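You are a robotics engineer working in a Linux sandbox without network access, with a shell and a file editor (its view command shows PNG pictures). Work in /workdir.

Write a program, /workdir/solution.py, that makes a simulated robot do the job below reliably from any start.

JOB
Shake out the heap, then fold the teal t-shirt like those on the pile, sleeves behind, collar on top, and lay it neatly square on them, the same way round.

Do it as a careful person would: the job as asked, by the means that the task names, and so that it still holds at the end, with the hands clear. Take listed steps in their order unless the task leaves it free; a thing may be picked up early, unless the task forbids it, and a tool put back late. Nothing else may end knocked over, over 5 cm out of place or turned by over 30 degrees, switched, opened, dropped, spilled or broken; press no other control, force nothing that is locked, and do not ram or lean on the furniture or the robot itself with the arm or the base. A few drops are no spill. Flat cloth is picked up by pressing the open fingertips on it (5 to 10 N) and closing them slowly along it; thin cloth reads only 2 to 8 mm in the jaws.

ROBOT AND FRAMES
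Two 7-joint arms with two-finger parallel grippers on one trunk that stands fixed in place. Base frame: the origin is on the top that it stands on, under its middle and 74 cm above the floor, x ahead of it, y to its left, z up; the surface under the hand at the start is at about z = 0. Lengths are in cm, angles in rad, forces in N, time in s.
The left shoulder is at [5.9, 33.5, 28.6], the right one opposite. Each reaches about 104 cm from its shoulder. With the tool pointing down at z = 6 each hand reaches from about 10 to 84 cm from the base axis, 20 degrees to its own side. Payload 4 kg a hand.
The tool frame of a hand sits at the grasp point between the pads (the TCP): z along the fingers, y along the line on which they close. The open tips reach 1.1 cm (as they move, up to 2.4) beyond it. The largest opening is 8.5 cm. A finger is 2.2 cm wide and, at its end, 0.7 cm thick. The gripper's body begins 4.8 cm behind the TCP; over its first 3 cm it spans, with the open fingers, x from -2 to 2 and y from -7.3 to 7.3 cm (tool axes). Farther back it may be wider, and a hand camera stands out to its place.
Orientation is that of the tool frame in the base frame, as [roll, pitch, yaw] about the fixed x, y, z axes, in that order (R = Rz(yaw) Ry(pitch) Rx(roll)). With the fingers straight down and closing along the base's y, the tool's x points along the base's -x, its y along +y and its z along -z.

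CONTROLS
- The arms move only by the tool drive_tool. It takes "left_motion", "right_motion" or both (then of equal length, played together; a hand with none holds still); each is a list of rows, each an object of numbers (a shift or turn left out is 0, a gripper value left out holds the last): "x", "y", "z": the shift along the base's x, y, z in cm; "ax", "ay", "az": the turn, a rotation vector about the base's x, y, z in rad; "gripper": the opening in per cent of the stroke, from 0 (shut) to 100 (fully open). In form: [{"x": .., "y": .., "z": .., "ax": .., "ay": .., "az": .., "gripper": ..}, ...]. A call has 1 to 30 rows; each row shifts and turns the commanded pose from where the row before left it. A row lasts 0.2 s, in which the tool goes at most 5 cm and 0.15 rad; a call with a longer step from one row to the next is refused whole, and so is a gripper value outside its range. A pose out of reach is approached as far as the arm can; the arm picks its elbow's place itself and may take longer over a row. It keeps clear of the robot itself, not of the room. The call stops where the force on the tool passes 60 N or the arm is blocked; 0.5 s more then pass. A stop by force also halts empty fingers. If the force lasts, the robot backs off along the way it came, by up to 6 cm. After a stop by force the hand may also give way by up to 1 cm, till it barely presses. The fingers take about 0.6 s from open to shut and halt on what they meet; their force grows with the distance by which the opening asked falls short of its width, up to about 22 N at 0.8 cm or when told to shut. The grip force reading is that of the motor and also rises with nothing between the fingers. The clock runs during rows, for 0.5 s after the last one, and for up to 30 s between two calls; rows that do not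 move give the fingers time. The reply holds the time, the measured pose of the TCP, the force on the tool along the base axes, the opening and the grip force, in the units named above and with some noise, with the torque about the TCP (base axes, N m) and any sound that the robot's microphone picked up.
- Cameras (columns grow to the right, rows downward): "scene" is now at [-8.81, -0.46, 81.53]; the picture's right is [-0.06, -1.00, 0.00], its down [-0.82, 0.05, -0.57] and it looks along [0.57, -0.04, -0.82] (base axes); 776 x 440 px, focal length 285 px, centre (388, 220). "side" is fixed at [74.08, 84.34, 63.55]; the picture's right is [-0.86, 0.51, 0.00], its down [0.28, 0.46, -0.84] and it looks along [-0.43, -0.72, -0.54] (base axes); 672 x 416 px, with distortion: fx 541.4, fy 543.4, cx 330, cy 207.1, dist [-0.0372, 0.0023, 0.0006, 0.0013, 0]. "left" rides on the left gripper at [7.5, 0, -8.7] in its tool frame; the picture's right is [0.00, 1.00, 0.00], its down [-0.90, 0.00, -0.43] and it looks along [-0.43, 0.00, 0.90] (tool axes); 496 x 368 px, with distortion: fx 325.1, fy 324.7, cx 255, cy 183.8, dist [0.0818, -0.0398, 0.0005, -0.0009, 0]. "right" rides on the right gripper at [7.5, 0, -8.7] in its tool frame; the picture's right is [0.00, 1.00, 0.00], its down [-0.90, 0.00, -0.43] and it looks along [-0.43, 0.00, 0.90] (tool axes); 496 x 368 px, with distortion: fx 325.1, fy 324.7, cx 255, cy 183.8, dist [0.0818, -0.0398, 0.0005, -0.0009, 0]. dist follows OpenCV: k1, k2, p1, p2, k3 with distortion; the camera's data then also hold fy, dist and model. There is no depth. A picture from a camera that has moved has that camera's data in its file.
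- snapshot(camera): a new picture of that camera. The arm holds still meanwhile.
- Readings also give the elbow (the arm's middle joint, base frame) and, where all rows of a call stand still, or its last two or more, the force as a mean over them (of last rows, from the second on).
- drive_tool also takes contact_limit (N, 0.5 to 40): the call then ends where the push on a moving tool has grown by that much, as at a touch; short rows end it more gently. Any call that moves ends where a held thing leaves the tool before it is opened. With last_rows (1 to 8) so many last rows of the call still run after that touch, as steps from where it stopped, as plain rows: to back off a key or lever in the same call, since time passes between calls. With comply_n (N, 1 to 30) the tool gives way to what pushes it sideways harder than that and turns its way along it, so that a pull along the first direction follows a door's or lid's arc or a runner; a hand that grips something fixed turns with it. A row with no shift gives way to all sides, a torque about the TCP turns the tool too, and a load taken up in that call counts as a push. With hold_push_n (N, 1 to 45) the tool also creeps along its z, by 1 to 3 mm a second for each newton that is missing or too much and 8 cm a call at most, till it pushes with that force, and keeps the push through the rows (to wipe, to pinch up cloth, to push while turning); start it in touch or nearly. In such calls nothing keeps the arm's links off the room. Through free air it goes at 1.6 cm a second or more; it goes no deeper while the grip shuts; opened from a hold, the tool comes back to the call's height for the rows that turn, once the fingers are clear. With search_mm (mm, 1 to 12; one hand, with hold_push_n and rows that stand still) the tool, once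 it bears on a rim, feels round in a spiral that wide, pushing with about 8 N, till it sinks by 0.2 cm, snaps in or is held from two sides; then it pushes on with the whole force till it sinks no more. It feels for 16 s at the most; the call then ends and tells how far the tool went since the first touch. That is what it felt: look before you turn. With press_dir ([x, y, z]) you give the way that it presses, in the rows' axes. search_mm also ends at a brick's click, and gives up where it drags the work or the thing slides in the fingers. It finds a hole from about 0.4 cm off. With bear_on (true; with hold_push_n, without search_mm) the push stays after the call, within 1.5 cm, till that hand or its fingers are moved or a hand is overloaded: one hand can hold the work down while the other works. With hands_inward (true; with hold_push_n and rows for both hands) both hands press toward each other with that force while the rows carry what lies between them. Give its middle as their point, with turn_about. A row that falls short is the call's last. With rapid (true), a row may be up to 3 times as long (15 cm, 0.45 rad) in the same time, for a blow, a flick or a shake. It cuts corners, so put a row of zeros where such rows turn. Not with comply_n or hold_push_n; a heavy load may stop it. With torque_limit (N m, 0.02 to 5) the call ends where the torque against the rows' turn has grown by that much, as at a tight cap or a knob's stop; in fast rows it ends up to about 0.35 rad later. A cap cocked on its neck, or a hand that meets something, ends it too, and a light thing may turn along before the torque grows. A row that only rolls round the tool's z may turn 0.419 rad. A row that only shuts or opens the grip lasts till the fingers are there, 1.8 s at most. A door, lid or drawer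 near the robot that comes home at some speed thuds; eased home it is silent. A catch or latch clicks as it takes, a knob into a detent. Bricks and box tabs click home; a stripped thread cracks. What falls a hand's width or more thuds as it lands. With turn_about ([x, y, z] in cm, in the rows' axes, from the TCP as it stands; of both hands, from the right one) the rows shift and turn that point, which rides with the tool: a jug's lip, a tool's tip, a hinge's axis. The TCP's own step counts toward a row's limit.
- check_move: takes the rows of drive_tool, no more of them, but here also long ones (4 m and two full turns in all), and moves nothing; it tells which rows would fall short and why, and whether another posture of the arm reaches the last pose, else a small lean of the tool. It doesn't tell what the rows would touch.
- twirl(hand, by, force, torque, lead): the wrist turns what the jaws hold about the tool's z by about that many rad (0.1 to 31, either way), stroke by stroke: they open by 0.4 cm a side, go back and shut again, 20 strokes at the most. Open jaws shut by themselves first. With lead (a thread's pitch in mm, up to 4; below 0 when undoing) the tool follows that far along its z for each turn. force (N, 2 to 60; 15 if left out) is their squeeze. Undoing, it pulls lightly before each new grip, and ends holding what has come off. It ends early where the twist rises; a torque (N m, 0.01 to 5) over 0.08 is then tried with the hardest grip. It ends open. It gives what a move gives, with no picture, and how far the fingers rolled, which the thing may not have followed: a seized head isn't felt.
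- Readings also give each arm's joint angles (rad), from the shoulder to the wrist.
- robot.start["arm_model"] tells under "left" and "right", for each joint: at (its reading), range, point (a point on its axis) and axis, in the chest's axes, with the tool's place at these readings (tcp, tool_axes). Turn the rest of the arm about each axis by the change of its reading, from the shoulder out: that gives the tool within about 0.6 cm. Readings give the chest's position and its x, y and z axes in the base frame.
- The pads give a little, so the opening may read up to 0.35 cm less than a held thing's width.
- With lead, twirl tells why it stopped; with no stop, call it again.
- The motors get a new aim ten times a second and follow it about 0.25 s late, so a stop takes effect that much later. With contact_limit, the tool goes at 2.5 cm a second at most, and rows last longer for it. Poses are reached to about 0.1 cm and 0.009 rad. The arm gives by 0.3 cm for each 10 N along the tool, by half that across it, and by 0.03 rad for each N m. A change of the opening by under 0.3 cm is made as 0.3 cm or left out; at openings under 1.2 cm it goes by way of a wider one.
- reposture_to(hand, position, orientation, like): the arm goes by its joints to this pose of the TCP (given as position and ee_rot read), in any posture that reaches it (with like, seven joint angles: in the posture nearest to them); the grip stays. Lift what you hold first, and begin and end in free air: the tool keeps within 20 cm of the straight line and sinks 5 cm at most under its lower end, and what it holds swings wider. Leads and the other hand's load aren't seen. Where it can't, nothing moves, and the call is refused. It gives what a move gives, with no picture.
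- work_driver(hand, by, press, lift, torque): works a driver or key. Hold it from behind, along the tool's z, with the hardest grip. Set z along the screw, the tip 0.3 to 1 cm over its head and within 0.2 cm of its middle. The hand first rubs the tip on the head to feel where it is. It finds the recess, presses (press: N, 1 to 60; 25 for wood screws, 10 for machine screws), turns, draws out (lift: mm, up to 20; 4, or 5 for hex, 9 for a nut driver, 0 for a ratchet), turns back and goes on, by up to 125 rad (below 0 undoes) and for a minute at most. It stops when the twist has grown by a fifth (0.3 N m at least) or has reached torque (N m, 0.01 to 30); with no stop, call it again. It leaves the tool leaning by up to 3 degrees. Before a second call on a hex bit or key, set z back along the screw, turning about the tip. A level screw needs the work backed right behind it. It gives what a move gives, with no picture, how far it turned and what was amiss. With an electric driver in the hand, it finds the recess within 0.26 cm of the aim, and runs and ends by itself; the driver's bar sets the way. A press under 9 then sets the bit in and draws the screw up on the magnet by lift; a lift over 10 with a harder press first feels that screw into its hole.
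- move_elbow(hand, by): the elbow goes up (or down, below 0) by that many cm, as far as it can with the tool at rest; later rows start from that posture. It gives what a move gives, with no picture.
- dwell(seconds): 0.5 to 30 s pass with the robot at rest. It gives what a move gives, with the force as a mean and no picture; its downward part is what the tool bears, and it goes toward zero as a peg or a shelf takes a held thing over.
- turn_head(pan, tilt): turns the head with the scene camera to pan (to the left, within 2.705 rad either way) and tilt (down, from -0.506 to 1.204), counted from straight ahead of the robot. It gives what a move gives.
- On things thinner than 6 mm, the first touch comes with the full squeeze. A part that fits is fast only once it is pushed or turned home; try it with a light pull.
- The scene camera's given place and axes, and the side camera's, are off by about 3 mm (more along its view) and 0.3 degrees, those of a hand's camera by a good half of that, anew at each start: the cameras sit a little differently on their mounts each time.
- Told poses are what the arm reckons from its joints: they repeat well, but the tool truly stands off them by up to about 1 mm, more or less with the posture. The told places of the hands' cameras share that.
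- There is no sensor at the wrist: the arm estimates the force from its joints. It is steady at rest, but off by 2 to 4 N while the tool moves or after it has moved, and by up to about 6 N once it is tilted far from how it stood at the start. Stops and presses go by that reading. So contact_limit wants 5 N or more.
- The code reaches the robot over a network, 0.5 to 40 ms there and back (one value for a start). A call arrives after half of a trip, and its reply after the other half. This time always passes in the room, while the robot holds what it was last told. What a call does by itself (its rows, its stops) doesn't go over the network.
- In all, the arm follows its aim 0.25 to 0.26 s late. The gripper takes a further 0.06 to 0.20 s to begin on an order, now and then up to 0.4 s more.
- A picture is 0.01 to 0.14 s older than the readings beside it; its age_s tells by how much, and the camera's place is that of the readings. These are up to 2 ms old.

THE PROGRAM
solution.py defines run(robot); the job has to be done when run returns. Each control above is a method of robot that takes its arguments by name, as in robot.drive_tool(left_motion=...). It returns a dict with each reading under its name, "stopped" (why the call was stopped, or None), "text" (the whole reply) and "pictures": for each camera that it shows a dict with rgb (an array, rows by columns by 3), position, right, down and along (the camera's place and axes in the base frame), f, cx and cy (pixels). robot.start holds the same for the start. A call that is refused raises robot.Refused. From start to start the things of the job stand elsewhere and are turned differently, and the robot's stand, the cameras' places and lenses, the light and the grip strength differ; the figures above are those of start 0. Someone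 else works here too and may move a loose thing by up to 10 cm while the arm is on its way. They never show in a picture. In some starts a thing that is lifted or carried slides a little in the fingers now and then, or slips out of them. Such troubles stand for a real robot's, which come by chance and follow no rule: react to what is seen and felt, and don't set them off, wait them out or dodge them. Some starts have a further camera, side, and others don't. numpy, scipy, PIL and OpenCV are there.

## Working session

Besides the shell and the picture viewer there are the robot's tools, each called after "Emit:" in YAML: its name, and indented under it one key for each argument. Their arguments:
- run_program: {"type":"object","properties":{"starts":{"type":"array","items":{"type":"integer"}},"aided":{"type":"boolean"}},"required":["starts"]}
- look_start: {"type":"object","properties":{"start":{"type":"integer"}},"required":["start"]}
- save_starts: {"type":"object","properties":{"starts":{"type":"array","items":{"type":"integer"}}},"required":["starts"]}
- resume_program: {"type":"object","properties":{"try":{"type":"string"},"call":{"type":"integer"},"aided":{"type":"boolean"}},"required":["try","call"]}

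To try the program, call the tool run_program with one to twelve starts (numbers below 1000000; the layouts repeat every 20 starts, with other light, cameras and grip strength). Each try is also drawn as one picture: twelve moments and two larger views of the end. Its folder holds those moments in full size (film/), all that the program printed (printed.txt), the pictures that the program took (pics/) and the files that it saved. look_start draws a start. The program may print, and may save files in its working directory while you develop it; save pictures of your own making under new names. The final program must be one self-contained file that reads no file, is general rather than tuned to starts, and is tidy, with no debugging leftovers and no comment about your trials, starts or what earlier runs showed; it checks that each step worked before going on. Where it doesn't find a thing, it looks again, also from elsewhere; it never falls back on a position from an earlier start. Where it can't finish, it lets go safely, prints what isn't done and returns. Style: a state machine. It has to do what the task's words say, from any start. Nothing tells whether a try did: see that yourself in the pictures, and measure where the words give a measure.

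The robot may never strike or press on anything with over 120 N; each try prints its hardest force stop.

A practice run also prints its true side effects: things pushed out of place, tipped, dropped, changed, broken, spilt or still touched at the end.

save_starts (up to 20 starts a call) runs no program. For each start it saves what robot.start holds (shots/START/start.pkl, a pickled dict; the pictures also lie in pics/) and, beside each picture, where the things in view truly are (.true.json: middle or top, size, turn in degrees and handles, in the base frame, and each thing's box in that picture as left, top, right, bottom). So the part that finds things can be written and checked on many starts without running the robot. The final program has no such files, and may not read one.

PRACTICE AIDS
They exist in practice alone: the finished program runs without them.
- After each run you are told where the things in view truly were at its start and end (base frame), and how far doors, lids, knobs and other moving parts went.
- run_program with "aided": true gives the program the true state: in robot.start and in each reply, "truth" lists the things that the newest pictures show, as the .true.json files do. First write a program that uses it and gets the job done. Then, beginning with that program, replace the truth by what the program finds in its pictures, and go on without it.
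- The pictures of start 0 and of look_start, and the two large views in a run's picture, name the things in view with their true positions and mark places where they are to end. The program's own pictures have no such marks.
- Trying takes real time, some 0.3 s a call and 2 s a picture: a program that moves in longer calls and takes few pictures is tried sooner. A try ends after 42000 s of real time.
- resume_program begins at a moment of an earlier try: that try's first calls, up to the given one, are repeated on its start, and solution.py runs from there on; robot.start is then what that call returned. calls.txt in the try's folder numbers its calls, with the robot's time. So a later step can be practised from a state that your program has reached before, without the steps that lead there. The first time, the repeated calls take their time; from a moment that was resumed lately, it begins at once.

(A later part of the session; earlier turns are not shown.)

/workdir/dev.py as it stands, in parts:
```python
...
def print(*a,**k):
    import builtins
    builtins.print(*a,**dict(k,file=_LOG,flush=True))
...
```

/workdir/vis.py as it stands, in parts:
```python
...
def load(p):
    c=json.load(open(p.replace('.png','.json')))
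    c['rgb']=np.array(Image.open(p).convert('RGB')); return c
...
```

```bash
cd /workdir; cat src/b_see.py src/c_shirt.py
```

```text
# ---------------------------------------------------------------- seeing
# Pictures are laid flat onto a map of the table: index [i, j] is the place ORIGIN + CELL * (i, j).

CELL = 0.25
ORIGIN = np.array([-15.0, -75.0])
MAP_SHAPE = (440, 600)
PLACES = ORIGIN + CELL * np.moveaxis(np.indices(MAP_SHAPE), 0, -1)


def to_map(xy):
    return (np.asarray(xy, float) - ORIGIN) / CELL


def sample(layer, xy):
    index = np.clip(np.rint(to_map(xy)).astype(int), 0, np.array(MAP_SHAPE) - 1)
    return layer[index[..., 0], index[..., 1]]


def filled(polygon):
    mask = np.zeros(MAP_SHAPE, np.uint8)
    cv2.fillPoly(mask, [np.rint(to_map(polygon)[:, ::-1] * 16).astype(np.int32)], 1, shift=4)
    return mask > 0


def disc(radius):
    size = 2 * int(round(radius / CELL)) + 1
    return cv2.getStructuringElement(cv2.MORPH_ELLIPSE, (size, size))


def morph(mask, operation, radius):
    return cv2.morphologyEx(mask.astype(np.uint8), operation, disc(radius)) > 0


def signed_distance(mask):
    """Distance in cm from the mask's edge, positive inside."""
    inside = mask.astype(np.uint8)
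    distance = [cv2.distanceTransform(m, cv2.DIST_L2, 5) for m in (inside, 1 - inside)]
    return CELL * np.where(mask, distance[0] - 0.5, 0.5 - distance[1])


def blobs(mask, least_area):
    """The connected parts of a mask with their holes filled, largest first."""
    contours, _ = cv2.findContours(mask.astype(np.uint8), cv2.RETR_EXTERNAL, cv2.CHAIN_APPROX_NONE)
    parts = []
    for contour in sorted(contours, key=cv2.contourArea, reverse=True):
        if cv2.contourArea(contour) * CELL ** 2 >= least_area:
            parts.append(cv2.drawContours(np.zeros(mask.shape, np.uint8), [contour], 0, 1, -1) > 0)
    return parts


def outline(mask):
    contours, _ = cv2.findContours(mask.astype(np.uint8), cv2.RETR_EXTERNAL, cv2.CHAIN_APPROX_NONE)
    return ORIGIN + CELL * np.concatenate(contours)[:, 0, ::-1]


def hull(points):
    return cv2.convexHull(np.asarray(points, np.float32))[:, 0].astype(float)


def area(mask):
    return np.count_nonzero(mask) * CELL ** 2


def project(picture, xyz):
    """Column, row and depth of points in a picture."""
    offset = np.asarray(xyz, float) - picture["position"]
    depth = offset @ np.asarray(picture["along"])
    ahead = np.maximum(depth, 1.0)
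    x, y = offset @ np.asarray(picture["right"]) / ahead, offset @ np.asarray(picture["down"]) / ahead
    lost = depth < 1.0
    if picture.get("dist") is not None:
        k1, k2, p1, p2, k3 = picture["dist"]
        r2 = x * x + y * y
        lost = lost | (r2 > 1.4)
        gain = 1 + r2 * (k1 + r2 * (k2 + r2 * k3))
        x, y = (x * gain + 2 * p1 * x * y + p2 * (r2 + 2 * x * x),
                y * gain + p1 * (r2 + 2 * y * y) + 2 * p2 * x * y)
    column = picture["cx"] + picture["f"] * x
    row = picture["cy"] + picture.get("fy", picture["f"]) * y
    return np.where(lost, -1e3, column), np.where(lost, -1e3, row), depth


def unblocked(picture, spheres, on_hand):
    """The pixels of a picture that neither the spheres nor a hand camera's open fingers hide."""
    free = np.ones(picture["rgb"].shape[:2], np.uint8)
    pinhole = dict(picture, dist=None)
    for sphere in spheres:
        sight = sphere[:3] - picture["position"]
        across = unit(np.cross(sight, picture["right"]))
        turn = np.linspace(0, 2 * np.pi, 12, endpoint=False)[:, None]
        rim = sphere[:3] + 1.15 * sphere[3] * (np.cos(turn) * across
                                               + np.sin(turn) * unit(np.cross(sight, across)))
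        column, row, depth = project(pinhole, rim)
        if depth.min() > 8:
            cv2.fillConvexPoly(free, np.rint(np.c_[column, row]).astype(np.int32), 0)
    if on_hand:
        row, column = np.indices(free.shape)
        free[(row > picture["cy"] + 0.11 * picture["f"])
             & (np.abs(column - picture["cx"]) > 0.29 * picture["f"])] = 0
    free[:2] = free[-2:] = free[:, :2] = free[:, -2:] = 0
    return free


def without(picture, corners):
    """The picture with the convex body that has these corners blanked out."""
    column, row, _ = project(dict(picture, dist=None), corners)
    free = picture["free"].copy()
    cv2.fillConvexPoly(free, np.rint(hull(np.c_[column, row])).astype(np.int32), 0)
    return dict(picture, free=free)


def resample(picture, xyz):
    """Colours that a picture shows at the points xyz (rows, columns, 3), and where it shows any."""
    column, row, _ = (a.astype(np.float32) for a in project(picture, xyz))
    colour = cv2.remap(picture["rgb"], column, row, cv2.INTER_LINEAR)
    seen = cv2.remap(picture["free"], column, row, cv2.INTER_NEAREST) > 0
    return cv2.GaussianBlur(colour.astype(np.float32), (0, 0), 0.7) + 1, seen


def is_teal(colour):
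    r, g, b = np.moveaxis(colour, -1, 0)
    return (r < 0.62 * np.minimum(g, b)) & (g > 22) & (b < 1.4 * g) & (g < 1.3 * b)


def is_yellow(colour):
    r, g, b = np.moveaxis(colour, -1, 0)
    return (b < 0.55 * g) & (r > 0.8 * g) & (r < 1.3 * g) & (g > 60)


def is_wood(colour):
    r, g, b = np.moveaxis(colour, -1, 0)
    return (r > 1.08 * g) & (r < 1.6 * g) & (b < 0.85 * g)


class View:
    """Pictures laid flat at a height; the first picture that shows a place counts."""

    def __init__(self, pictures, height):
        self.colour = np.ones(MAP_SHAPE + (3,), np.float32)
        self.seen = np.zeros(MAP_SHAPE, bool)
        for picture in reversed(pictures):
            colour, seen = resample(picture, at_height(PLACES, height))
            self.colour[seen] = colour[seen]
            self.seen |= seen
        self.teal = is_teal(self.colour) & self.seen
        self.yellow = is_yellow(self.colour) & self.seen


def find_table(view):
    """The table top: the hull of the even grey that lies in front of the mast."""
    chroma = view.colour / view.colour[..., 1:2]
    near = view.seen & ~view.teal & (length(PLACES - [18, 0]) < 22)
    tint, level = np.median(chroma[near], 0), np.median(view.colour[near][:, 1])
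    grey = (view.seen & (np.abs(chroma - tint).max(-1) < 0.09)
            & (np.abs(np.log(view.colour[..., 1] / level)) < 0.55))
    parts = [p for p in blobs(morph(grey, cv2.MORPH_OPEN, 1.5), 100) if (p & near).any()]
    return filled(hull(np.concatenate([outline(p) for p in parts]))) if parts else None


def rectangle(mask):
    """Middle, angle and sizes of the rectangle that fits a mask, unmoved by small ears."""
    points = PLACES[mask]
    some = points[::5]

    def extent(cloud, angle):
        return np.percentile(turned(cloud, -angle), [2, 98], axis=0)

    angles = np.radians(np.arange(0, 90, 3.0))
    for step in (0.5, None):
        angle = min(angles, key=lambda a: np.prod(np.diff(extent(some, a), axis=0)))
        if step:
            angles = angle + np.radians(np.arange(-3, 3.1, step))
    low, high = extent(points, angle)
    return turned((low + high) / 2, angle), angle, (high - low) / 0.96


# ---------------------------------------------------------------- the shirt's pattern
# Pattern axes: u across the shirt, v from the hem to the neck. Face down, +u is the wearer's right.

HEM, CUFF = np.array([17.0, 0.0]), np.array([27.5, 33.0])
HALF_PATTERN = np.array([HEM, [17.0, 26.5], [20.6, 25.2], CUFF, [16.3, 41.8], [6.5, 45.5], [2.5, 44.0]])
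PATTERN = np.r_[HALF_PATTERN, HALF_PATTERN[::-1] * [-1, 1]]
MIDDLE = np.array([0.0, 23.0])
PANEL = np.array([[-12.0, 4.0], [12.0, 4.0], [12.0, 38.0], [-12.0, 38.0]])      # what shows of the folded shirt
TORSO = np.arange(4.0, 21.0, 2.0)                                                # heights below the sleeves
BODY = np.arange(4.0, 40.0, 2.0)                                                 # heights below the shoulders


def on_side(point, side):
    return np.asarray(point, float) * [side, 1]


class Frame:
    """Places of the pattern on the table; many at once where middle and neck have leading axes."""

    def __init__(self, middle, neck):
        self.middle, self.neck = np.asarray(middle, float), np.asarray(neck, float)

    def along(self, vectors):
        vectors = np.asarray(vectors, float)
        shape = self.neck.shape + (1,) * vectors.ndim
        return turned(vectors, self.neck.reshape(shape) - np.pi / 2)

    def to_table(self, points):
        points = np.asarray(points, float)
        shape = self.neck.shape + (1,) * (points.ndim - 1) + (2,)
        return self.middle.reshape(shape) + self.along(points - MIDDLE)

    def to_pattern(self, points):
        return turned(points - self.middle, np.pi / 2 - self.neck) + MIDDLE

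    def tracks(self, local):
        """Poses given in pattern axes, on the table."""
        turn = self.neck.reshape(self.neck.shape + (1,) * (local.ndim - 1)) - np.pi / 2
        return poses(self.to_table(local[..., :2]), local[..., 2], local[..., 3] + turn,
                     self.along(local[..., 4:]))


def mirrored(points, normal, offset):
    return points - 2 * (points @ normal - offset)[..., None] * normal


def folded_pattern(angle, offset):
    """The pattern about its middle, folded once: the part that stays and the flap."""
    normal, points = direction(angle), PATTERN - MIDDLE
    beyond = points @ normal - offset
    parts = ([], [])
    for i, j in zip(range(-1, len(points) - 1), range(len(points))):
        if (beyond[i] > 0) != (beyond[j] > 0):
            cut = points[i] + (points[j] - points[i]) * beyond[i] / (beyond[i] - beyond[j])
            parts[0].append(cut)
            parts[1].append(cut)
        parts[int(beyond[j] > 0)].append(points[j])
    return np.reshape(parts[0], (-1, 2)), mirrored(np.reshape(parts[1], (-1, 2)), normal, offset)


WINDOW, WINDOW_CELL, RAYS = 160, 0.5, 72


def drawn(polygons):
    """Polygons about the origin, drawn into a square window."""
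    window = np.zeros((WINDOW, WINDOW), np.uint8)
    for polygon in polygons:
        if len(polygon) > 2:
            corners = (polygon[:, ::-1] / WINDOW_CELL + WINDOW // 2) * 64
            cv2.fillPoly(window, [corners.astype(np.int32)], 1, shift=6)
    return window


def star(window):
    """A window's centroid, and how far the shape reaches from it along each ray."""
    moments = cv2.moments(window, True)
    centre = np.array([moments["m01"], moments["m10"]]) / moments["m00"]
    steps = np.arange(0, 80.0)
    rays = (centre + direction(np.arange(RAYS) * 2 * np.pi / RAYS)[:, None] * steps[:, None]).astype(np.float32)
    inside = cv2.remap(window, rays[..., 1], rays[..., 0], cv2.INTER_NEAREST)
    return (centre - WINDOW // 2) * WINDOW_CELL, (inside * steps).max(1) * WINDOW_CELL


class Fit:
    """The pattern, flat or folded once, as it fits an outline."""

    def __init__(self, values, cost, overlap):
        self.frame = Frame(values[:2], values[2] + np.pi / 2)
        self.fold = values[3:]
        self.cost, self.overlap = cost, overlap

    def beyond_fold(self, point):
        return (point - MIDDLE) @ direction(self.fold[0]) - self.fold[1]

    def layers(self):
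        return [self.frame.to_table(part + MIDDLE) for part in folded_pattern(*self.fold)]

    def locate(self, point, vectors):
        """Where a point of the pattern lies, and how directions at it run."""
        vectors = np.asarray(vectors, float)
        if self.beyond_fold(point) > 0:
            normal = direction(self.fold[0])
            point = mirrored(point - MIDDLE, normal, self.fold[1]) + MIDDLE
            vectors = mirrored(vectors, normal, 0.0)
        return self.frame.to_table(point), self.frame.along(vectors)

    def cover(self, point):
        """How deep a point of the pattern lies within the other layer."""
        other = self.layers()[int(self.beyond_fold(point) <= 0)]
        if len(other) < 3:
            return -np.inf
        place = self.locate(point, [0, 1])[0]
        return cv2.pointPolygonTest(other.astype(np.float32), tuple(map(float, place)), True)


class Matcher:
    """Fits the pattern to the shirt's outline."""

    NO_FOLD = (0.0, 99.0)

    def __init__(self):
        self.folds = [self.NO_FOLD]
        for angle in np.radians(np.arange(0, 360, 7.5)):
            reach = ((PATTERN - MIDDLE) @ direction(angle)).max()
            self.folds += [(angle, offset) for offset in np.arange(0, reach - 3, 2.0)]
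        centres, stars = zip(*(star(drawn(folded_pattern(*fold))) for fold in self.folds))
        self.centres, self.stars = np.array(centres), np.array(stars)

    def fit(self, mask, seen, flat):
        """Fits to a mask, the best first."""
        origin = PLACES[mask].mean(0)
        places = origin + WINDOW_CELL * (np.moveaxis(np.indices((WINDOW, WINDOW)), 0, -1) - WINDOW // 2)
        depth, known = sample(signed_distance(mask), places), sample(seen | mask, places)
        shape = (depth > -0.2).astype(np.uint8)
        weight = (known * np.minimum(0.5 + np.abs(depth), 3.0)).astype(np.float32)
        centre, reach = star(shape)
        count = 1 if flat else len(self.folds)
        misses = np.stack([np.abs(self.stars[:count] - np.roll(reach, -k)).mean(1) for k in range(RAYS)], 1)

        def model(values):
            fold = values[3:] if len(values) > 3 else self.NO_FOLD
            return drawn([turned(part, values[2]) + values[:2] for part in folded_pattern(*fold)])

        def cost(values):
            return float(np.vdot(weight, model(values) ^ shape)) * WINDOW_CELL ** 2 / 170

        seeds = []
        for index in np.argsort(misses, axis=None)[:400]:
            which, turn = divmod(index, RAYS)
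            turn *= 2 * np.pi / RAYS
            seed = np.r_[centre - turned(self.centres[which], turn), turn, self.folds[which]]
            if len(seeds) < (2 if flat else 10) and all(
                    max(abs(wrap(seed[2] - s[2])), abs(wrap(seed[3] - s[3]))) > 0.4 for s in seeds):
                seeds.append(seed)
        fits = []
        for seed in seeds:
            seed = seed[:3] if flat else seed
            simplex = np.r_[[seed], seed + np.diag([1.5, 1.5, 0.08, 0.1, 1.5][:len(seed)])]
            best = minimize(cost, seed, method="Nelder-Mead",
                            options=dict(initial_simplex=simplex, maxfev=220, xatol=0.01, fatol=0.002))
            ours, theirs = (model(best.x) > 0) & known, shape > 0
            values = np.r_[best.x[:2] + origin, best.x[2:], self.NO_FOLD if flat else ()]
            fits.append(Fit(values, best.fun, np.sum(ours & theirs) / np.sum(ours | theirs)))
        return sorted(fits, key=lambda fit: fit.cost)


class Shape:
    """The shirt as it lies, in the axes of a frame.

    The frame is first squared up to both sides at the heights, or so that the side +u comes to lie at edge."""

    def __init__(self, mask, frame, heights, edge=None):
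        self.mask, self.frame, self.heights = mask, frame, heights
        self.points = frame.to_pattern(PLACES[mask])
        for _ in range(2):
            line = self.sides().mean(0) if edge is None else self.sides()[0] - edge
            slope, offset = np.polyfit(heights - MIDDLE[1], line, 1)
            self.frame = Frame(self.frame.to_table(MIDDLE + [offset, 0]), self.frame.neck - np.clip(slope, -0.2, 0.2))
            self.points = self.frame.to_pattern(PLACES[mask])

    def reach(self, axis, sign, stations):
        """The shirt's last coordinate along an axis, at stations on the other axis."""
        lines = [self.points[np.abs(self.points[:, 1 - axis] - station) < 0.4, axis] for station in stations]
        return np.array([sign * np.max(sign * line) if len(line) else MIDDLE[axis] for line in lines])

    def sides(self):
        return np.array([self.reach(0, side, self.heights) for side in (1, -1)])

    def widths(self):
        return -np.diff(self.sides(), axis=0)[0]

    def ends(self, across):
        return np.array([self.reach(1, sign, across) for sign in (-1, 1)])

    def sleeve(self, side):
        """The outermost place at which a sleeve can be pinched."""
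        inner = on_side(self.frame.to_pattern(PLACES[morph(self.mask, cv2.MORPH_ERODE, 1.0)]), side)
        inner = inner[np.abs(inner[:, 1] - 35.0) < 6.0]
        out = inner[:, 0] - 0.25 * np.abs(inner[:, 1] - 36.0)
        return on_side(inner[out > out.max() - 0.2].mean(0), side)


def creased(view, region):
    """The share of a region that lies in the shade of a crease."""
    light = np.log(view.colour[..., 1:].sum(-1))
    weight = region.astype(np.float32)
    around = cv2.GaussianBlur(light * weight, (0, 0), 2.0 / CELL) / (cv2.GaussianBlur(weight, (0, 0), 2.0 / CELL) + 1e-6)
    return np.mean((cv2.GaussianBlur(light, (0, 0), 0.3 / CELL) - around)[region] < -0.07)


def corner_near(rim, place, outward, radius):
    """The outline's outermost point in a direction near a place, or None where it has no corner."""
    near = rim[length(rim - place) < radius]
    if not len(near):
        return None
    out = near @ outward
    corner = near[out > out.max() - 0.25].mean(0)
    return corner if length(corner - place) < radius - 0.6 else None


def tip_of(mask, towards):
    """The mask's outermost point in a direction, and the way that it points."""
    rim, points = outline(mask), PLACES[mask]
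    out = rim @ towards
    near = rim[(out > out.max() - 0.4) & (length(rim - rim[out.argmax()]) < 3)]
    tip = near.mean(0)
    return tip, unit(tip - points[length(points - tip) < 5].mean(0))


def longest_way(mask):
    """The direction and length of a mask's longest chord."""
    corners = hull(outline(mask))
    chords = (corners[:, None] - corners).reshape(-1, 2)
    chord = chords[length(chords).argmax()]
    return unit(chord), length(chord)
```

```bash
cd /workdir; ls runs | tail -30; python3 hs.py 015; cat hs.py lg.py gw.py q3.py setvar.py t3.py t15.py
```

```text
014_start0
014_start1
014_start2
014_start3
015_start13
015_start14
015_start15
015_start16
015_start17
015_start18
015_start19
015_start2
015_start3
015_start4
015_start6
015_start8
mock_0_1
mock_0_2
mock_0_3
mock_13_1
mock_14_1
mock_15_1
mock_17_1
mock_3_1
mock_3_2
mock_4_3
mock_5_1
mock_6_1
mock_7_3
mock_8_2
s2: sh sh str S H F1@194 F2 F3 stack CHECK@280 !(shirt does not lie square on pile) take_back sh [GIVEUP real time]
s3: sh sh str sh sh str S H H F1@304 F2 F3 stack CHECK@397 !(an arm fell short of its goal) take_back [GIVEUP real time]
s4: sh str H !(an arm fell short of its goal) !(an arm fell short of its goal) H F1@153 F2 F3 stack CHECK@255 !(shirt does not lie square on pile) take_back [GIVEUP real time]
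s6: sh sh sh sh !(an arm fell short of its goal) !(an arm fell short of its goal) sh sh !(an arm fell short of its goal) sh sh [GIVEUP real time]
s8: sh sh str S S H F1@221 F2 F3 stack CHECK@306
s13: sh sh sh sh sh str !(left empty) str !(left empty) str S !(right empty) H [GIVEUP real time]
s14: sh sh str S S H F1@200 F2 F3 stack CHECK@286
s15: sh str H F1@115 F2 F3 stack CHECK@202
s16: sh sh str S H F1@174 F2 F3 stack CHECK@264 !(shirt does not lie square on pile) take_back [GIVEUP real time]
s17: sh str H F1@111 F2 F3 stack CHECK@196 !(shirt does not lie square on pile) take_back sh sh str S !(left empty) [GIVEUP real time]
s18: sh sh str sh str S H !(an arm fell short of its goal) !(an arm fell short of its goal) sh sh str [GIVEUP real time]
s19: sh sh str S !(left empty) str S !(right empty) str S [GIVEUP real time]
import sys,glob,re
for d in sorted(glob.glob(f'runs/{sys.argv[1]}_start*'),key=lambda d:int(d.split('start')[1])):
    out=[]; clk=0
    for l in open(d+'/log.txt'):
        m=re.search(r' clk (\S+)',l)
        if m: clk=float(m[1])
        if l.startswith('STATE'):
            n=l.split()[1]
            if n not in('inspect','survey','let_go'): out.append({'smooth':'H','spread':'S','shake':'sh','stretch':'str','fold_first_side':f'F1@{clk:.0f}','fold_second_side':'F2','fold_half':'F3','check_stack':f'CHECK@{clk:.0f}'}.get(n,n))
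        elif re.match(r'[a-z_]+: ',l): out.append('!('+l.split(': ',1)[1].strip().replace('the ','').replace(' hand holds no cloth',' empty')[:40]+')')
        elif l.startswith(('Cloth','GIVEUP','Traceback','On the way')): out.append('['+l.strip()[:22]+']')
    print('s'+d.split('start')[1]+':',' '.join(out))
import sys,re
# lg.py run [level] [from] [to]: 0 = states and notes, 1 = + moves compact
d=sys.argv[1]; lv=int(sys.argv[2]) if len(sys.argv)>2 else 0
a,b=(int(sys.argv[3]),int(sys.argv[4])) if len(sys.argv)>3 else (0,9999)
n=0; out=[]
for l in open(f'runs/{d}/log.txt'):
    l=l.rstrip(); m=re.match(r'  (\d+) ',l)
    if m: n=int(m[1])
    if not a<=n<=b: continue
    if m:
        if ' snap ' in l:
            if lv>=2: out.append(l)
            continue
        if lv<1:
            if not re.search(r'q7=\S+ ?$',l): out.append('  STOP '+str(n)+' '+l.split('q7=')[-1][4:90])
            continue
        l=re.sub(r' \d+s clk','',l); l=re.sub(r"[\[\]',]",'',l); l=re.sub(r'(w\d+\.\d\d)\d+',r'\1',l); l=l.replace(' F0.0 0.0 0.0','').replace('drive ','')
        if lv<2: l=re.sub(r' q3=\S+ q7=\S+','',l)
    if l.startswith('STATE'): l=f'{n} {l[6:].upper()}'
    if 'TEXT' in l: l=l[:160]
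    out.append(l)
print('\n'.join(out) if lv else re.sub(r'\n  +',' | ','\n'.join(out)))
import sys,glob,re
# gw.py batch : jaw widths call by call through each two-hand hang
for d in sorted(glob.glob(f'runs/{sys.argv[1]}_start*'),key=lambda d:int(d.split('start')[1])):
    st=None; out=[]
    def flush():
        if out and st in sys.argv[2].split(','): print('s'+d.split('start')[1],st[:7],' '.join(out))
    for l in open(d+'/log.txt'):
        if l.startswith('STATE'): flush(); st=l.split()[1]; out=[]
        m=re.match(r'  (\d+) \d+s clk \S+ drive (\d+) (\[.*?\]) l\[(.*?)\] w(\S+) F\[(.*?)\].* r\[(.*?)\] w(\S+) F\[(.*?)\] q3=\S+ q7=\S+ ?(.*)',l)
        if m and min(float(m[5]),float(m[8]))<3:
            import numpy as np
            a,b=(np.array(eval(m[i])) for i in (4,7)); t='P' if 'hold' in m[3] else 'C' if 'contac' in m[3] else ''
            out.append((f'#{m[1]} ' if not out else '')+f"{t}{float(m[5]):.2f}/{float(m[8]):.2f}"+(f"(d{np.linalg.norm(a-b):.0f},F{np.linalg.norm(eval(m[6])):.0f}/{np.linalg.norm(eval(m[9])):.0f})" if t=='C' else '')+('*' if m[10].strip() and t!='C' else ''))
    flush()
import sys,glob,re
for d in sorted(glob.glob(f'runs/{sys.argv[1]}_start*'),key=lambda d:int(d.split('start')[1])):
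    st=None; out=[]; last=None
    def flush():
        if out and st in sys.argv[2].split(','): print('s'+d.split('start')[1],st[:9],' '.join(out))
    for l in open(d+'/log.txt'):
        m=re.match(r'  (\d+) \d+s clk \S+ (\S+) \d+ (\[.*?\]) .*q3=(\S+) .*q3=(\S+) ',l)
        if l.startswith('STATE'): flush(); st=l.split()[1]; out=[last] if last else []
        if m:
            last=f"{m[4]}/{m[5]}"
            if 'hold' in m[3]: out[-1]='P'+out[-1]
            elif 'contac' not in m[3]: out.append(last)
    flush()
import pickle,sys,re
def setvar(V):
    T={}
    for i,v in V.items():
        s=pickle.load(open(f'shots/{i}/start.pkl','rb')); T[tuple(round(x) for x in s['left_position']+s['right_position'])]=v
    assert len(T)==len(V)
    s=open('dev.py').read(); s=re.sub(r'(?m)^VARIANTS=.*$',lambda m:'VARIANTS='+repr(T),s); open('dev.py','w').write(s)
import runpy,json,sys,numpy as np,os,time
os.system('./mk.sh'); globals().update({k:v for k,v in runpy.run_path('solution.py').items() if not k.startswith('__')})
def planner(i):
    T=json.load(open(f'shots/{i}/pics/000_scene.true.json'))['things']
    pile=Pile(np.array(T[1]['centre'][:2]),np.radians(T[1]['yaw']+90),np.array([22.9,20.4]),4.3,None)
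    table=np.array([[81,-7],[23,-63],[-65,26],[-7,82.]]) if i==6 else np.array([[83,10],[-5,-78],[-65,-18],[23,70.]])
    return Planner(filled(table),pile),pile
if __name__=='__main__':
  for i in (3,0):
    t=time.time(); P,pile=planner(i); print('start',i,round(time.time()-t,1),'s',len(P.flat_merit),'best flat',P.flat_merit.max().round(1))
    for first in HANDS:
        for side in (1,-1):
            out=[]
            for hl in (90,-90):
                for hr in (90,-90):
                    now={'left':reaching('left',poses((44,16),56,np.radians(hl))),'right':reaching('right',poses((44,-16),56,np.radians(hr)))}
                    m,paths,b=P.two_hand_lay(P.flats,spreading_tracks(side),P.flat_merit,first,now)
                    out.append(f'{m:5.1f} {np.degrees(P.flats.neck[b]):3.0f} {P.flats.middle[b]}')
            print(first,side,' | '.join(out))
from t6 import *
for i in ([int(a) for a in sys.argv[1].split(',')] if len(sys.argv)>1 else range(20)):
    t=time.time(); P,pile=planner(i); t=time.time()-t; out=[]
    for first in HANDS:
      for side in (1,-1):
        best=None
        for hl in (90,-90):
          for hr in (90,-90):
            now={'left':reaching('left',poses((44,17),50,np.radians(hl))),'right':reaching('right',poses((44,-17),50,np.radians(hr)))}
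            r=P.flat_lay(BY_HEM,now,first,side)
            if best is None or r[0]>best[0]: best=r
        if first=='left': out.append(best)
    m,paths,b=max(out,key=lambda r:r[0]); f=Frame(P.flats[0].middle[b],P.flats[0].neck[b]); sm,sp=P.stacking(f,(22,22),19.5)
    poly=dotted(np.clip(PATTERN,[-22,0],[22,99])*[1,1.03]-[0,.5])
    print(i,f'{t:.1f}s',pile.middle,round(np.degrees(wrap(pile.collar))),'H',np.round([o[0] for o in out],1),f.middle,round(np.degrees(f.neck)),'ease',ease(paths).round(1),'room',sample(P.room,f.to_table(poly)).min().round(1),'edge',sample(P.on_table,f.to_table(poly)).min().round(1),np.round(list(P.folding_margins(f)),1),'stack',sm.round(1),parts(sp).keys() if sm<0 else '')
```

```bash
cd /workdir; python3 gw.py 015 stretch,spread,smooth; python3 q3.py 015 smooth,spread | head -40; cat dry.py | head -60
```

```text
s2 stretch #41 P0.61/0.53 0.61/0.34 C0.61/0.34(d58,F6/6) 0.61/0.34 0.42/0.34 0.34/0.34
s2 spread #64 P0.46/0.30 0.42/0.30 C0.42/0.30(d42,F4/5) 0.42/0.30 0.42/0.30 0.42/0.30
s2 smooth #88 P0.53/0.19 0.19/0.19 C0.19/0.19(d35,F5/6) 0.19/0.19 0.19/0.19 0.19/0.19
s3 stretch #43 P0.79/0.52 0.49/0.52 C0.49/0.52(d52,F4/5) 0.49/0.52 0.49/0.52 0.49/0.52
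s3 stretch #93 P0.72/0.56 0.43/0.49 C0.43/0.49(d58,F5/5) 0.43/0.49 0.43/0.49 0.43/0.49
s3 spread #115 P0.72/0.36 0.32/0.36 C0.32/0.36(d42,F5/4) 0.32/0.36 0.32/0.36 0.32/0.36
s3 smooth #138 P0.65/0.88 0.32/0.36 C0.32/0.36(d34,F5/5) 0.32/0.36 0.32/0.36 0.32/0.36
s3 smooth #162 P0.32/0.59 0.32/0.36 C0.32/0.36(d34,F3/3) 0.32/0.36 0.32/0.36 0.32/0.36
s4 stretch #27 P0.52/0.68 0.48/0.64 C0.48/0.64(d50,F4/4) 0.48/0.64 0.48/0.64 0.48/0.68
s4 smooth #50 P0.32/0.36 0.32/0.32 C0.32/0.32(d34,F7/3) 0.32/0.32 0.32/0.32 0.32/0.32 0.32/0.32
s4 smooth #73 P0.36/0.36 0.36/0.36 C0.36/0.36(d34,F3/2) 0.36/0.36 0.36/0.32 0.36/0.32
s8 stretch #42 P0.36/0.81 0.36/0.47 C0.36/0.47(d56,F5/6) 0.36/0.47 0.31/0.47 0.31/0.47
s8 spread #65 P0.75/0.21 0.36/0.21 C0.36/0.21(d34,F4/2) 0.36/0.21 0.36/0.21 0.36/0.21
s8 spread #88 P0.21/0.68 0.21/0.31 C0.21/0.31(d42,F6/5) 0.21/0.31 0.21/0.31 0.21/0.31
s8 smooth #111 P0.29/0.57 0.29/0.16 C0.23/0.16(d35,F4/5) 0.23/0.16 0.23/0.16 0.23/0.16
s13 stretch #84 P0.67/0.59 0.64/0.36 C0.00/0.36(d58,F3/2)
s13 stretch #110 P0.64/0.84 0.59/0.67 C0.00/0.67(d54,F2/1)
s13 stretch #137 P0.84/0.31 0.45/0.31 C0.45/0.31(d56,F6/4) 0.45/0.31 0.45/0.31 0.45/0.31
s13 spread #160 P0.59/0.48 0.31/0.45 C0.31/0.00(d44,F1/2)
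s13 smooth #186 P0.59/0.67 0.53/0.59 C0.53/0.59(d36,F3/3) 0.53/0.59 0.53/0.48 0.53/0.48
s14 stretch #42 P0.40/0.35 0.40/0.35 C0.40/0.35(d57,F2/2) 0.40/0.35 0.40/0.35 0.40/0.35
s14 spread #64 P0.32/0.29 0.32/0.29 C0.32/0.29(d40,F3/4) 0.32/0.29 0.32/0.29 0.32/0.29
s14 spread #87 P0.40/0.24 0.40/0.24 C0.40/0.24(d41,F7/5) 0.40/0.24 0.40/0.24 0.35/0.24
s14 smooth #110 P0.35/0.35 0.32/0.32 C0.32/0.32(d33,F4/4) 0.32/0.32 0.32/0.32 0.32/0.32
s15 stretch #28 P0.51/0.87 0.51/0.57 C0.51/0.57(d51,F6/4) 0.51/0.57 0.48/0.57 0.48/0.57
s15 smooth #50 P0.87/0.24 0.27/0.24 C0.27/0.24(d35,F6/4) 0.27/0.24 0.27/0.24 0.27/0.24
s16 stretch #41 P0.48/0.48 0.48/0.45 C0.48/0.45(d56,F4/1) 0.48/0.45 0.48/0.45 0.48/0.45
s16 spread #63 P0.31/0.36 0.31/0.36 C0.31/0.31(d41,F4/4) 0.31/0.36 0.31/0.31 0.31/0.31
s16 smooth #86 P0.45/0.36 0.31/0.36 C0.31/0.36(d36,F5/3) 0.31/0.36 0.31/0.36 0.31/0.36
s17 stretch #28 P0.79/0.64 0.35/0.59 C0.35/0.59(d51,F4/5) 0.35/0.59 0.35/0.59 0.35/0.59
s17 smooth #50 P0.29/0.29 0.29/0.29 C0.29/0.29(d35,F5/5) 0.29/0.29 0.29/0.29 0.29/0.29
s17 stretch #173 P0.59/0.24 0.55/0.20 C0.55/0.20(d53,F3/6) 0.55/0.20 0.55/0.24 0.55/0.24
s17 spread #195 P0.24/0.33 0.24/0.35 C0.00/0.33(d25,F1/2)
s18 stretch #42 P0.48/0.77 0.45/0.70 C0.45/0.70(d51,F3/4) 0.45/0.70 0.45/0.67 0.45/0.70
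s18 stretch #79 P0.51/0.45 0.45/0.45 C0.26/0.45(d58,F6/4) 0.26/0.45 0.26/0.45 0.26/0.45
s18 spread #101 P0.32/0.35 0.29/0.35 C0.29/0.35(d42,F5/6) 0.29/0.35 0.29/0.35 0.29/0.35
s18 smooth #124 P0.35/0.35 0.35/0.32 C0.32/0.32(d33,F7/6) 0.32/0.32 0.35/0.32 0.32/0.32 0.32/0.32
s18 stretch #188 P0.45/0.48 0.45/0.48 C0.45/0.48(d51,F5/5) 0.45/0.48 0.45/0.48 0.38/0.48
s19 stretch #42 P0.56/0.63 0.56/0.59 C0.56/0.59(d58,F4/3) 0.56/0.59 0.56/0.59 0.56/0.59
s19 spread #64 P0.49/0.53 0.45/0.28 C0.00/0.28(d46,F2/2)
s19 stretch #91 P0.45/0.63 0.28/0.56 C0.28/0.56(d58,F5/3) 0.28/0.56 0.28/0.56 0.28/0.56
s19 spread #113 P0.24/0.38 0.24/0.35 C0.24/0.00(d46,F2/2)
s19 stretch #139 P0.32/0.59 0.32/0.38 C0.32/0.38(d58,F5/4) 0.32/0.38 0.32/0.38 0.32/0.38
s19 spread #161 P0.32/0.56 0.28/0.32 C0.28/0.32(d44,F6/5) 0.28/0.32 0.28/0.28 0.28/0.28
s2 spread -0.5/0.0 P-0.6/-0.5 -1.8/-0.5 -1.6/-0.4 -1.3/-0.1 -1.3/-0.5 -1.5/-0.7
s2 smooth -0.0/-0.1 P1.1/-0.6 1.6/-0.6 1.6/-0.6 2.7/-0.5 0.9/-0.1 1.0/-0.1
s3 spread 0.0/0.3 P-0.5/-0.3 -0.9/0.0 -0.8/0.0 -0.8/0.2 -0.8/-0.3 -1.0/-0.5
s3 smooth -0.4/0.2 P0.8/-0.3 0.9/-0.3 0.9/-0.3 0.8/0.1 0.8/0.2 0.8/0.2
s3 smooth 0.0/0.5 P0.0/0.1 0.2/0.0 0.2/0.0 0.4/-0.0 0.2/0.1 0.3/0.2
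s4 smooth -0.0/0.5 P-0.5/1.4 -0.5/1.7 -0.5/1.6 -0.4/2.8 -0.1/1.6 -0.1/1.6
s4 smooth 0.2/0.0 P-0.1/-0.5 -0.4/-0.5 -0.3/-0.5 -0.0/-0.1 -0.2/0.1 -0.2/0.2
s8 spread 0.7/0.0 P0.4/-0.4 1.0/-0.4 1.0/-0.4 0.7/-0.1 0.5/-0.5 0.8/-0.6
s8 spread 0.9/-0.2 P0.4/-0.5 0.4/-1.0 0.4/-1.0 0.1/-0.5 0.1/-0.3 0.1/-0.5
s8 smooth 0.8/0.2 P1.2/-0.3 1.6/-0.3 1.6/-0.3 2.7/-0.4 0.9/-0.0 0.9/-0.0
s13 spread 0.5/-0.0 P-0.1/-0.5 -0.3/-0.5
s13 smooth -0.1/-0.1 P-0.4/-0.3 -0.5/-0.4 -0.5/-0.4 -0.2/-0.5 -0.3/-0.0 -0.4/-0.1
s14 spread 0.1/0.8 P-0.7/0.1 -0.5/0.9 -0.5/0.9 -0.2/0.6 -0.3/0.5 -0.6/0.8
s14 spread 0.1/0.2 P-0.1/-0.3 -0.4/-0.3 -0.3/-0.3 -0.1/-0.4 -0.3/-0.3 -0.5/-0.5
s14 smooth 0.3/0.0 P0.2/-0.1 0.4/-0.5 0.4/-0.5 0.4/-0.2 0.4/0.1 0.4/0.2
s15 smooth 0.3/0.3 P-0.2/-0.0 -0.2/-0.2 -0.2/-0.2 0.1/-0.1 -0.1/0.1 -0.1/0.2
s16 spread -0.7/0.3 P-0.5/-0.1 0.2/-0.1 0.2/-0.1 0.4/-0.5 0.2/-0.1 0.2/-0.2
s16 smooth 0.2/0.1 P1.2/-0.4 1.6/-0.4 1.6/-0.4 2.6/-0.5 1.0/-0.0 1.0/-0.0
s17 smooth 0.3/0.4 P-0.3/0.0 -0.2/-0.1 -0.2/-0.1 0.1/-0.3 -0.1/0.0 -0.1/0.0
s17 spread -0.2/0.3 P-0.8/-0.0 -0.7/0.1
s18 spread -0.4/0.3 P-0.3/-0.1 0.3/-0.2 0.3/-0.1 0.5/-0.7 0.3/-0.2 0.4/-0.6
s18 smooth 0.4/-0.3 P1.2/-0.6 1.6/-0.7 1.7/-0.7 2.5/-0.4 1.7/-0.1 1.7/-0.1
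s19 spread 0.2/0.9 P-0.4/-0.0 -0.7/0.3
s19 spread -0.3/0.3 P-0.3/-0.2 0.5/-0.2
s19 spread 0.5/0.3 P0.2/-0.1 0.6/-0.2 0.6/-0.1 0.6/-0.7 0.5/-0.2 0.6/-0.5

def run(robot):
    job=Job(Proxy(robot)); _JOB.append(job); job.history=['survey']; A=job.arms
    def attempt(name,f):
        L('STATE',name)
        try: f()
        except (Setback,robot.Refused) as e: L('  FAIL',e)
    job.survey(); P=job.planner
    attempt('watch',job.watch_pile)
    fr=Frame(P.flats[0].middle[0],P.flats[0].neck[0]); L(R1(fr.middle),np.degrees(fr.neck))
    lifting=fr.tracks(lifting_tracks())
    for lean in (0.8,1.0,0.6):
        laying=stacking_tracks(job.pile,lean); laying[...,3]=lifting[0,0,3]+wrap(laying[0,0,3]-lifting[0,0,3])
        m,paths=both_hands(np.concatenate([lifting,carried(lifting[:,-1],laying[:,0],[0.5]),laying],1),P.first); paths=A.unwound(paths)
        def go():
            A.travel(at(paths,4),grip=0); A.move(*[leg(at(paths,i),STEADY) for i in (5,6)]); robot.snapshot(camera='scene')
            A.move(*[leg(at(paths,i),STEADY) for i in range(7,12)]); robot.snapshot(camera='scene'); A.move(leg(at(paths,12),1.5),leg(at(paths,13)))
        attempt(f'stack {lean} {m:.1f}',go)
    attempt('park',A.park)
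    for hold,first,side in ((BY_HEM,'left',1),(BY_SIDE,'right',1),(BY_SIDE,'left',1)):
        z=hold.depth+7; now={'left':reaching('left',poses((44,hold.span/2),z,1.57)),'right':reaching('right',poses((44,-hold.span/2),z,1.57 if first=='left' and hold is BY_HEM or first=='right' else 1.57))}
        m,paths,b=P.flat_lay(hold,now,first,side)
        def go():
            A.travel(now); A.move(leg(at(paths,0)),leg(at(paths,1)),leg(at(paths,2)))
        attempt(f'lay {first} {m:.1f} {R1(paths["left"][0,:3])} {R1(paths["right"][0,:3])}',go)
        attempt('park',A.park)
    A.reading=dict(A.reading); A.reading['left_joint angles']=[0,0,2,0,0,0,0]; tr=A.travel; A.travel=lambda *a,**k:None
    attempt('repost',A.park); L(A.reading['left_joint angles'],A.reading['right_joint angles'],A.pose)
```

```bash
cd /workdir; python3 lg.py 015_start4 2 44 60 | cut -c1-330; python3 lg.py 015_start18 2 120 134 | cut -c1-330; head -c 600 runs/015_start4/calls.txt; python3 -c "
import pickle;s=pickle.load(open('shots/4/start.pkl','rb'));print([j['range'] for j in s['arm_model']['left']['joints']] if 'joints' in s['arm_model']['left'] else s['arm_model']['left'])"
```

```text
  44 81.0 7 rapid l42.0 44.3 30.4 w8.53 F-2.7 -1.0 -2.2 q3=-1.1 q7=-0.0 r42.0 -44.2 30.3 w8.53 F0.0 -0.3 -0.3 q3=0.5 q7=0.4
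  45 84.4 repos 0 hand positi like orient l42.0 44.0 30.4 w8.53 F-1.2 1.5 -0.9 q3=-0.0 q7=0.3 r42.1 -44.1 30.3 w8.53 F0.0 0.1 -0.2 q3=0.5 q7=0.4
  46 snap left [[63.5, 1.7, 1.0], [39.4, -20.2, 0.4], [14.8, -4.7, 1.3], [48.0, 31.6, 2.1]] neck [35.9, 10.0, 0.2] open 0.69 top 3.0
  47 snap scene [[63.5, 1.7, 1.0], [39.4, -20.2, 0.4], [14.8, -4.7, 1.3], [48.0, 31.6, 2.1]] neck [35.9, 10.0, 0.2] open 0.69 top 3.0
  shirt area 1232 long 54.0
  fits ['c5.30 o0.76 e5', 'c6.18 o0.72 e44'] [35.9, 6.7] 135.5
  fits ['c0.49 o0.94 e6', 'c1.71 o0.87 e42', 'c2.82 o0.82 e36', 'c2.96 o0.81 e45'] [35.3, 7.1] 134.9
47 SMOOTH
  hang ease 4.6
  48 89.3 13 rapid l61.4 1.6 3.1 w3.76 F-2.7 0.2 0.6 q3=-0.5 q7=1.6 r39.3 -18.5 3.0 w3.8 F-0.5 -0.5 0.8 q3=1.4 q7=-1.5
  49 snap scene [[63.5, 1.8, 1.0], [39.6, -20.0, 0.4], [14.8, -4.7, 1.3], [48.1, 31.6, 2.1]] neck [35.9, 10.0, 0.2] open 0.69 top 3.0
  50 95.2 16 hold_p press_ l61.5 1.4 2.6 w0.32 F-3.4 0.6 7.0 q3=-0.5 q7=1.6 r39.4 -18.5 2.7 w0.36 F-1.1 0.7 6.9 q3=1.4 q7=-1.5
  51 97.6 8 rapid l43.4 13.2 51.9 w0.32 F0.8 -0.8 -0.3 q3=-0.5 q7=1.0 r43.5 -13.2 52.3 w0.32 F-1.2 0.0 -1.0 q3=1.7 q7=-1.6
  54 100.5 11 contac l43.4 17.2 52.0 w0.32 F-3.1 -3.8 -4.8 q3=-0.5 q7=1.1 r43.5 -17.1 52.3 w0.32 F-0.2 3.4 0.3 q3=1.6 q7=-1.6 stopped in row 11 (left hand): the force on the tool changed by as much as was asked; the commanded pose now lies on the rows line as far along as the tool got
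  55 102.3 3  l43.5 16.0 51.9 w0.32 F0.4 1.0 -1.6 q3=-0.5 q7=1.1 r43.5 -16.0 52.4 w0.32 F-0.7 -0.4 0.4 q3=1.6 q7=-1.6
  58 snap scene [[44.0, 17.8, 50.3], [44.0, -16.4, 50.3], [44.8, -17.6, 12.1], [46.3, 18.2, 12.7]] neck [45.0, 0.7, 5.5] open 0.11 top 51.5
  first l side 1 -3.7
  first l side -1 -5.3
  lay -3.7 [39.0, -3.0] 220.0
  59 105.3 11  l7.2 -8.8 50.3 w0.32 F-0.2 -1.6 -1.4 q3=-0.4 q7=-0.8 r27.0 -33.4 50.4 w0.32 F-1.6 1.2 0.6 q3=2.8 q7=-0.4
  120 snap left [[52.5, 24.4, 0.2], [65.3, -2.9, 0.3], [34.5, -23.9, 0.3], [16.0, 22.8, 0.3]] neck [15.9, -5.5, 0.2] open 0.89 top 2.5
  121 snap scene [[52.5, 24.4, 0.2], [65.3, -2.9, 0.3], [34.5, -23.9, 0.3], [16.0, 22.8, 0.3]] neck [15.9, -5.5, 0.2] open 0.89 top 2.5
  shirt area 1583 long 54.8
  fits ['c1.05 o0.92 e5', 'c4.81 o0.78 e56'] [35.4, 3.6] -156.8
  flat? False w 30.3 hem 1.6 [44.0, 44.8, 45.3, 43.9] cr 0.4 m [2.2, 5.1, -0.1, 3.8, 3.0]
121 SMOOTH
  hang ease 5.3
  122 218.3 12 rapid l51.6 23.8 3.2 w3.71 F0.1 -0.4 3.7 q3=1.2 q7=-1.2 r62.6 -1.5 3.1 w3.71 F-1.5 0.0 -0.5 q3=-0.6 q7=1.2
  123 snap scene [[52.4, 24.5, 0.2], [64.9, -3.2, 0.3], [34.5, -23.9, 0.3], [16.0, 22.8, 0.3]] neck [15.9, -5.5, 0.2] open 0.89 top 2.1
  124 223.5 16 hold_p press_ l51.6 23.8 2.7 w0.35 F-0.3 -0.5 6.8 q3=1.2 q7=-1.2 r62.8 -1.4 2.8 w0.35 F-1.5 -1.1 7.4 q3=-0.6 q7=1.2
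  125 226.3 8 rapid l43.6 13.1 52.5 w0.35 F-0.2 -0.5 1.2 q3=1.6 q7=-1.6 r43.5 -13.2 51.9 w0.32 F-1.2 0.0 -1.3 q3=-0.7 q7=0.9
  128 228.8 11 contac l43.4 16.2 52.4 w0.32 F0.5 -6.3 3.2 q3=1.7 q7=-1.5 r43.5 -16.3 52.0 w0.32 F-1.2 5.3 -1.3 q3=-0.7 q7=1.0 stopped in row 9 (left hand): the force on the tool changed by as much as was asked; the commanded pose now lies on the rows line as far along as the tool got
  129 230.6 3  l43.5 15.1 52.4 w0.32 F0.1 -2.7 3.0 q3=1.7 q7=-1.6 r43.4 -15.2 52.1 w0.32 F-2.1 -1.2 -2.2 q3=-0.7 q7=1.0
  132 snap scene [[44.1, 15.3, 49.9], [44.8, -16.2, 50.5], [44.0, -18.0, 11.4], [47.6, 15.4, 11.0]] neck [44.1, 0.1, 4.9] open 0.1 top 51.8
  first l side 1 -1.6
  first l side -1 -7.6
  lay -1.6 [41.0, 3.0] 130.0
  133 233.5 11  l33.7 34.3 50.4 w0.35 F-1.7 -0.5 2.4 q3=2.5 q7=-0.3 r11.2 14.7 50.4 w0.32 F-0.8 1.8 -0.9 q3=-0.4 q7=-0.9
1 1.4 s turn_head
2 4.8 s drive_tool
3 4.9 s snapshot
4 7.6 s drive_tool
5 7.7 s snapshot
6 8.6 s drive_tool
7 8.6 s snapshot
8 18.2 s drive_tool
9 18.3 s snapshot
10 18.4 s snapshot
11 21.6 s drive_tool
12 21.6 s snapshot
13 31.0 s drive_tool
14 36.4 s drive_tool
15 36.4 s snapshot
16 36.5 s snapshot
17 40.4 s drive_tool
18 40.4 s snapshot
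19 40.5 s snapshot
20 43.8 s drive_tool
21 43.8 s snapshot
22 46.9 s drive_tool
23 46.9 s snapshot
24 47.0 s snapshot
25 51.5 s drive_tool
26 51.5 s snapshot
27 61.3 s drive_tool
28 65.5 s drive_tool
29 65.5 s snapshot
30 65.5 s snapshot
31 68.1 s drive_too{'at': [-0.17471, 0.46862, 0.51697, 1.45648, -0.23422, 1.27845, -2.43002], 'range': [[-3.05433, 3.05433], [-2.19911, 2.19911], [-3.05433, 3.05433], [0.03491, 2.53073], [-3.05433, 3.05433], [-2.04204, 2.04204], [-3.05433, 3.05433]], 'point': [[6.0, 33.0, -12.83], [5.91, 33.53, 0.0], [15.15, 35.81, 18.77], [24.89, 36.96, 37.4], [40.36, 49.52, 31.25], [48.04, 56.14, 28.19], [48.04, 56.14, 11.45]], 'axis': [[0.0, 0.0, -1.0], [-0.1738, 0.9848, 0.0], [0.4449, 0.0785, 0.8922], [-0.5852, 0.7795, 0.2232], [0.7243, 0.6263, -0.2883], [-0.6539, 0.7566, 0.0011], [-0.0007, 0.0008, -1.0]], 'slides': [False, False, False, False, False, False, False], 'tcp': [48.03, 56.15, -2.76], 'tool_axes': [[-1.0, -0.0011, 0.0007], [-0.0011, 1.0, 0.0008], [-0.0007, 0.0008, -1.0]]}
```

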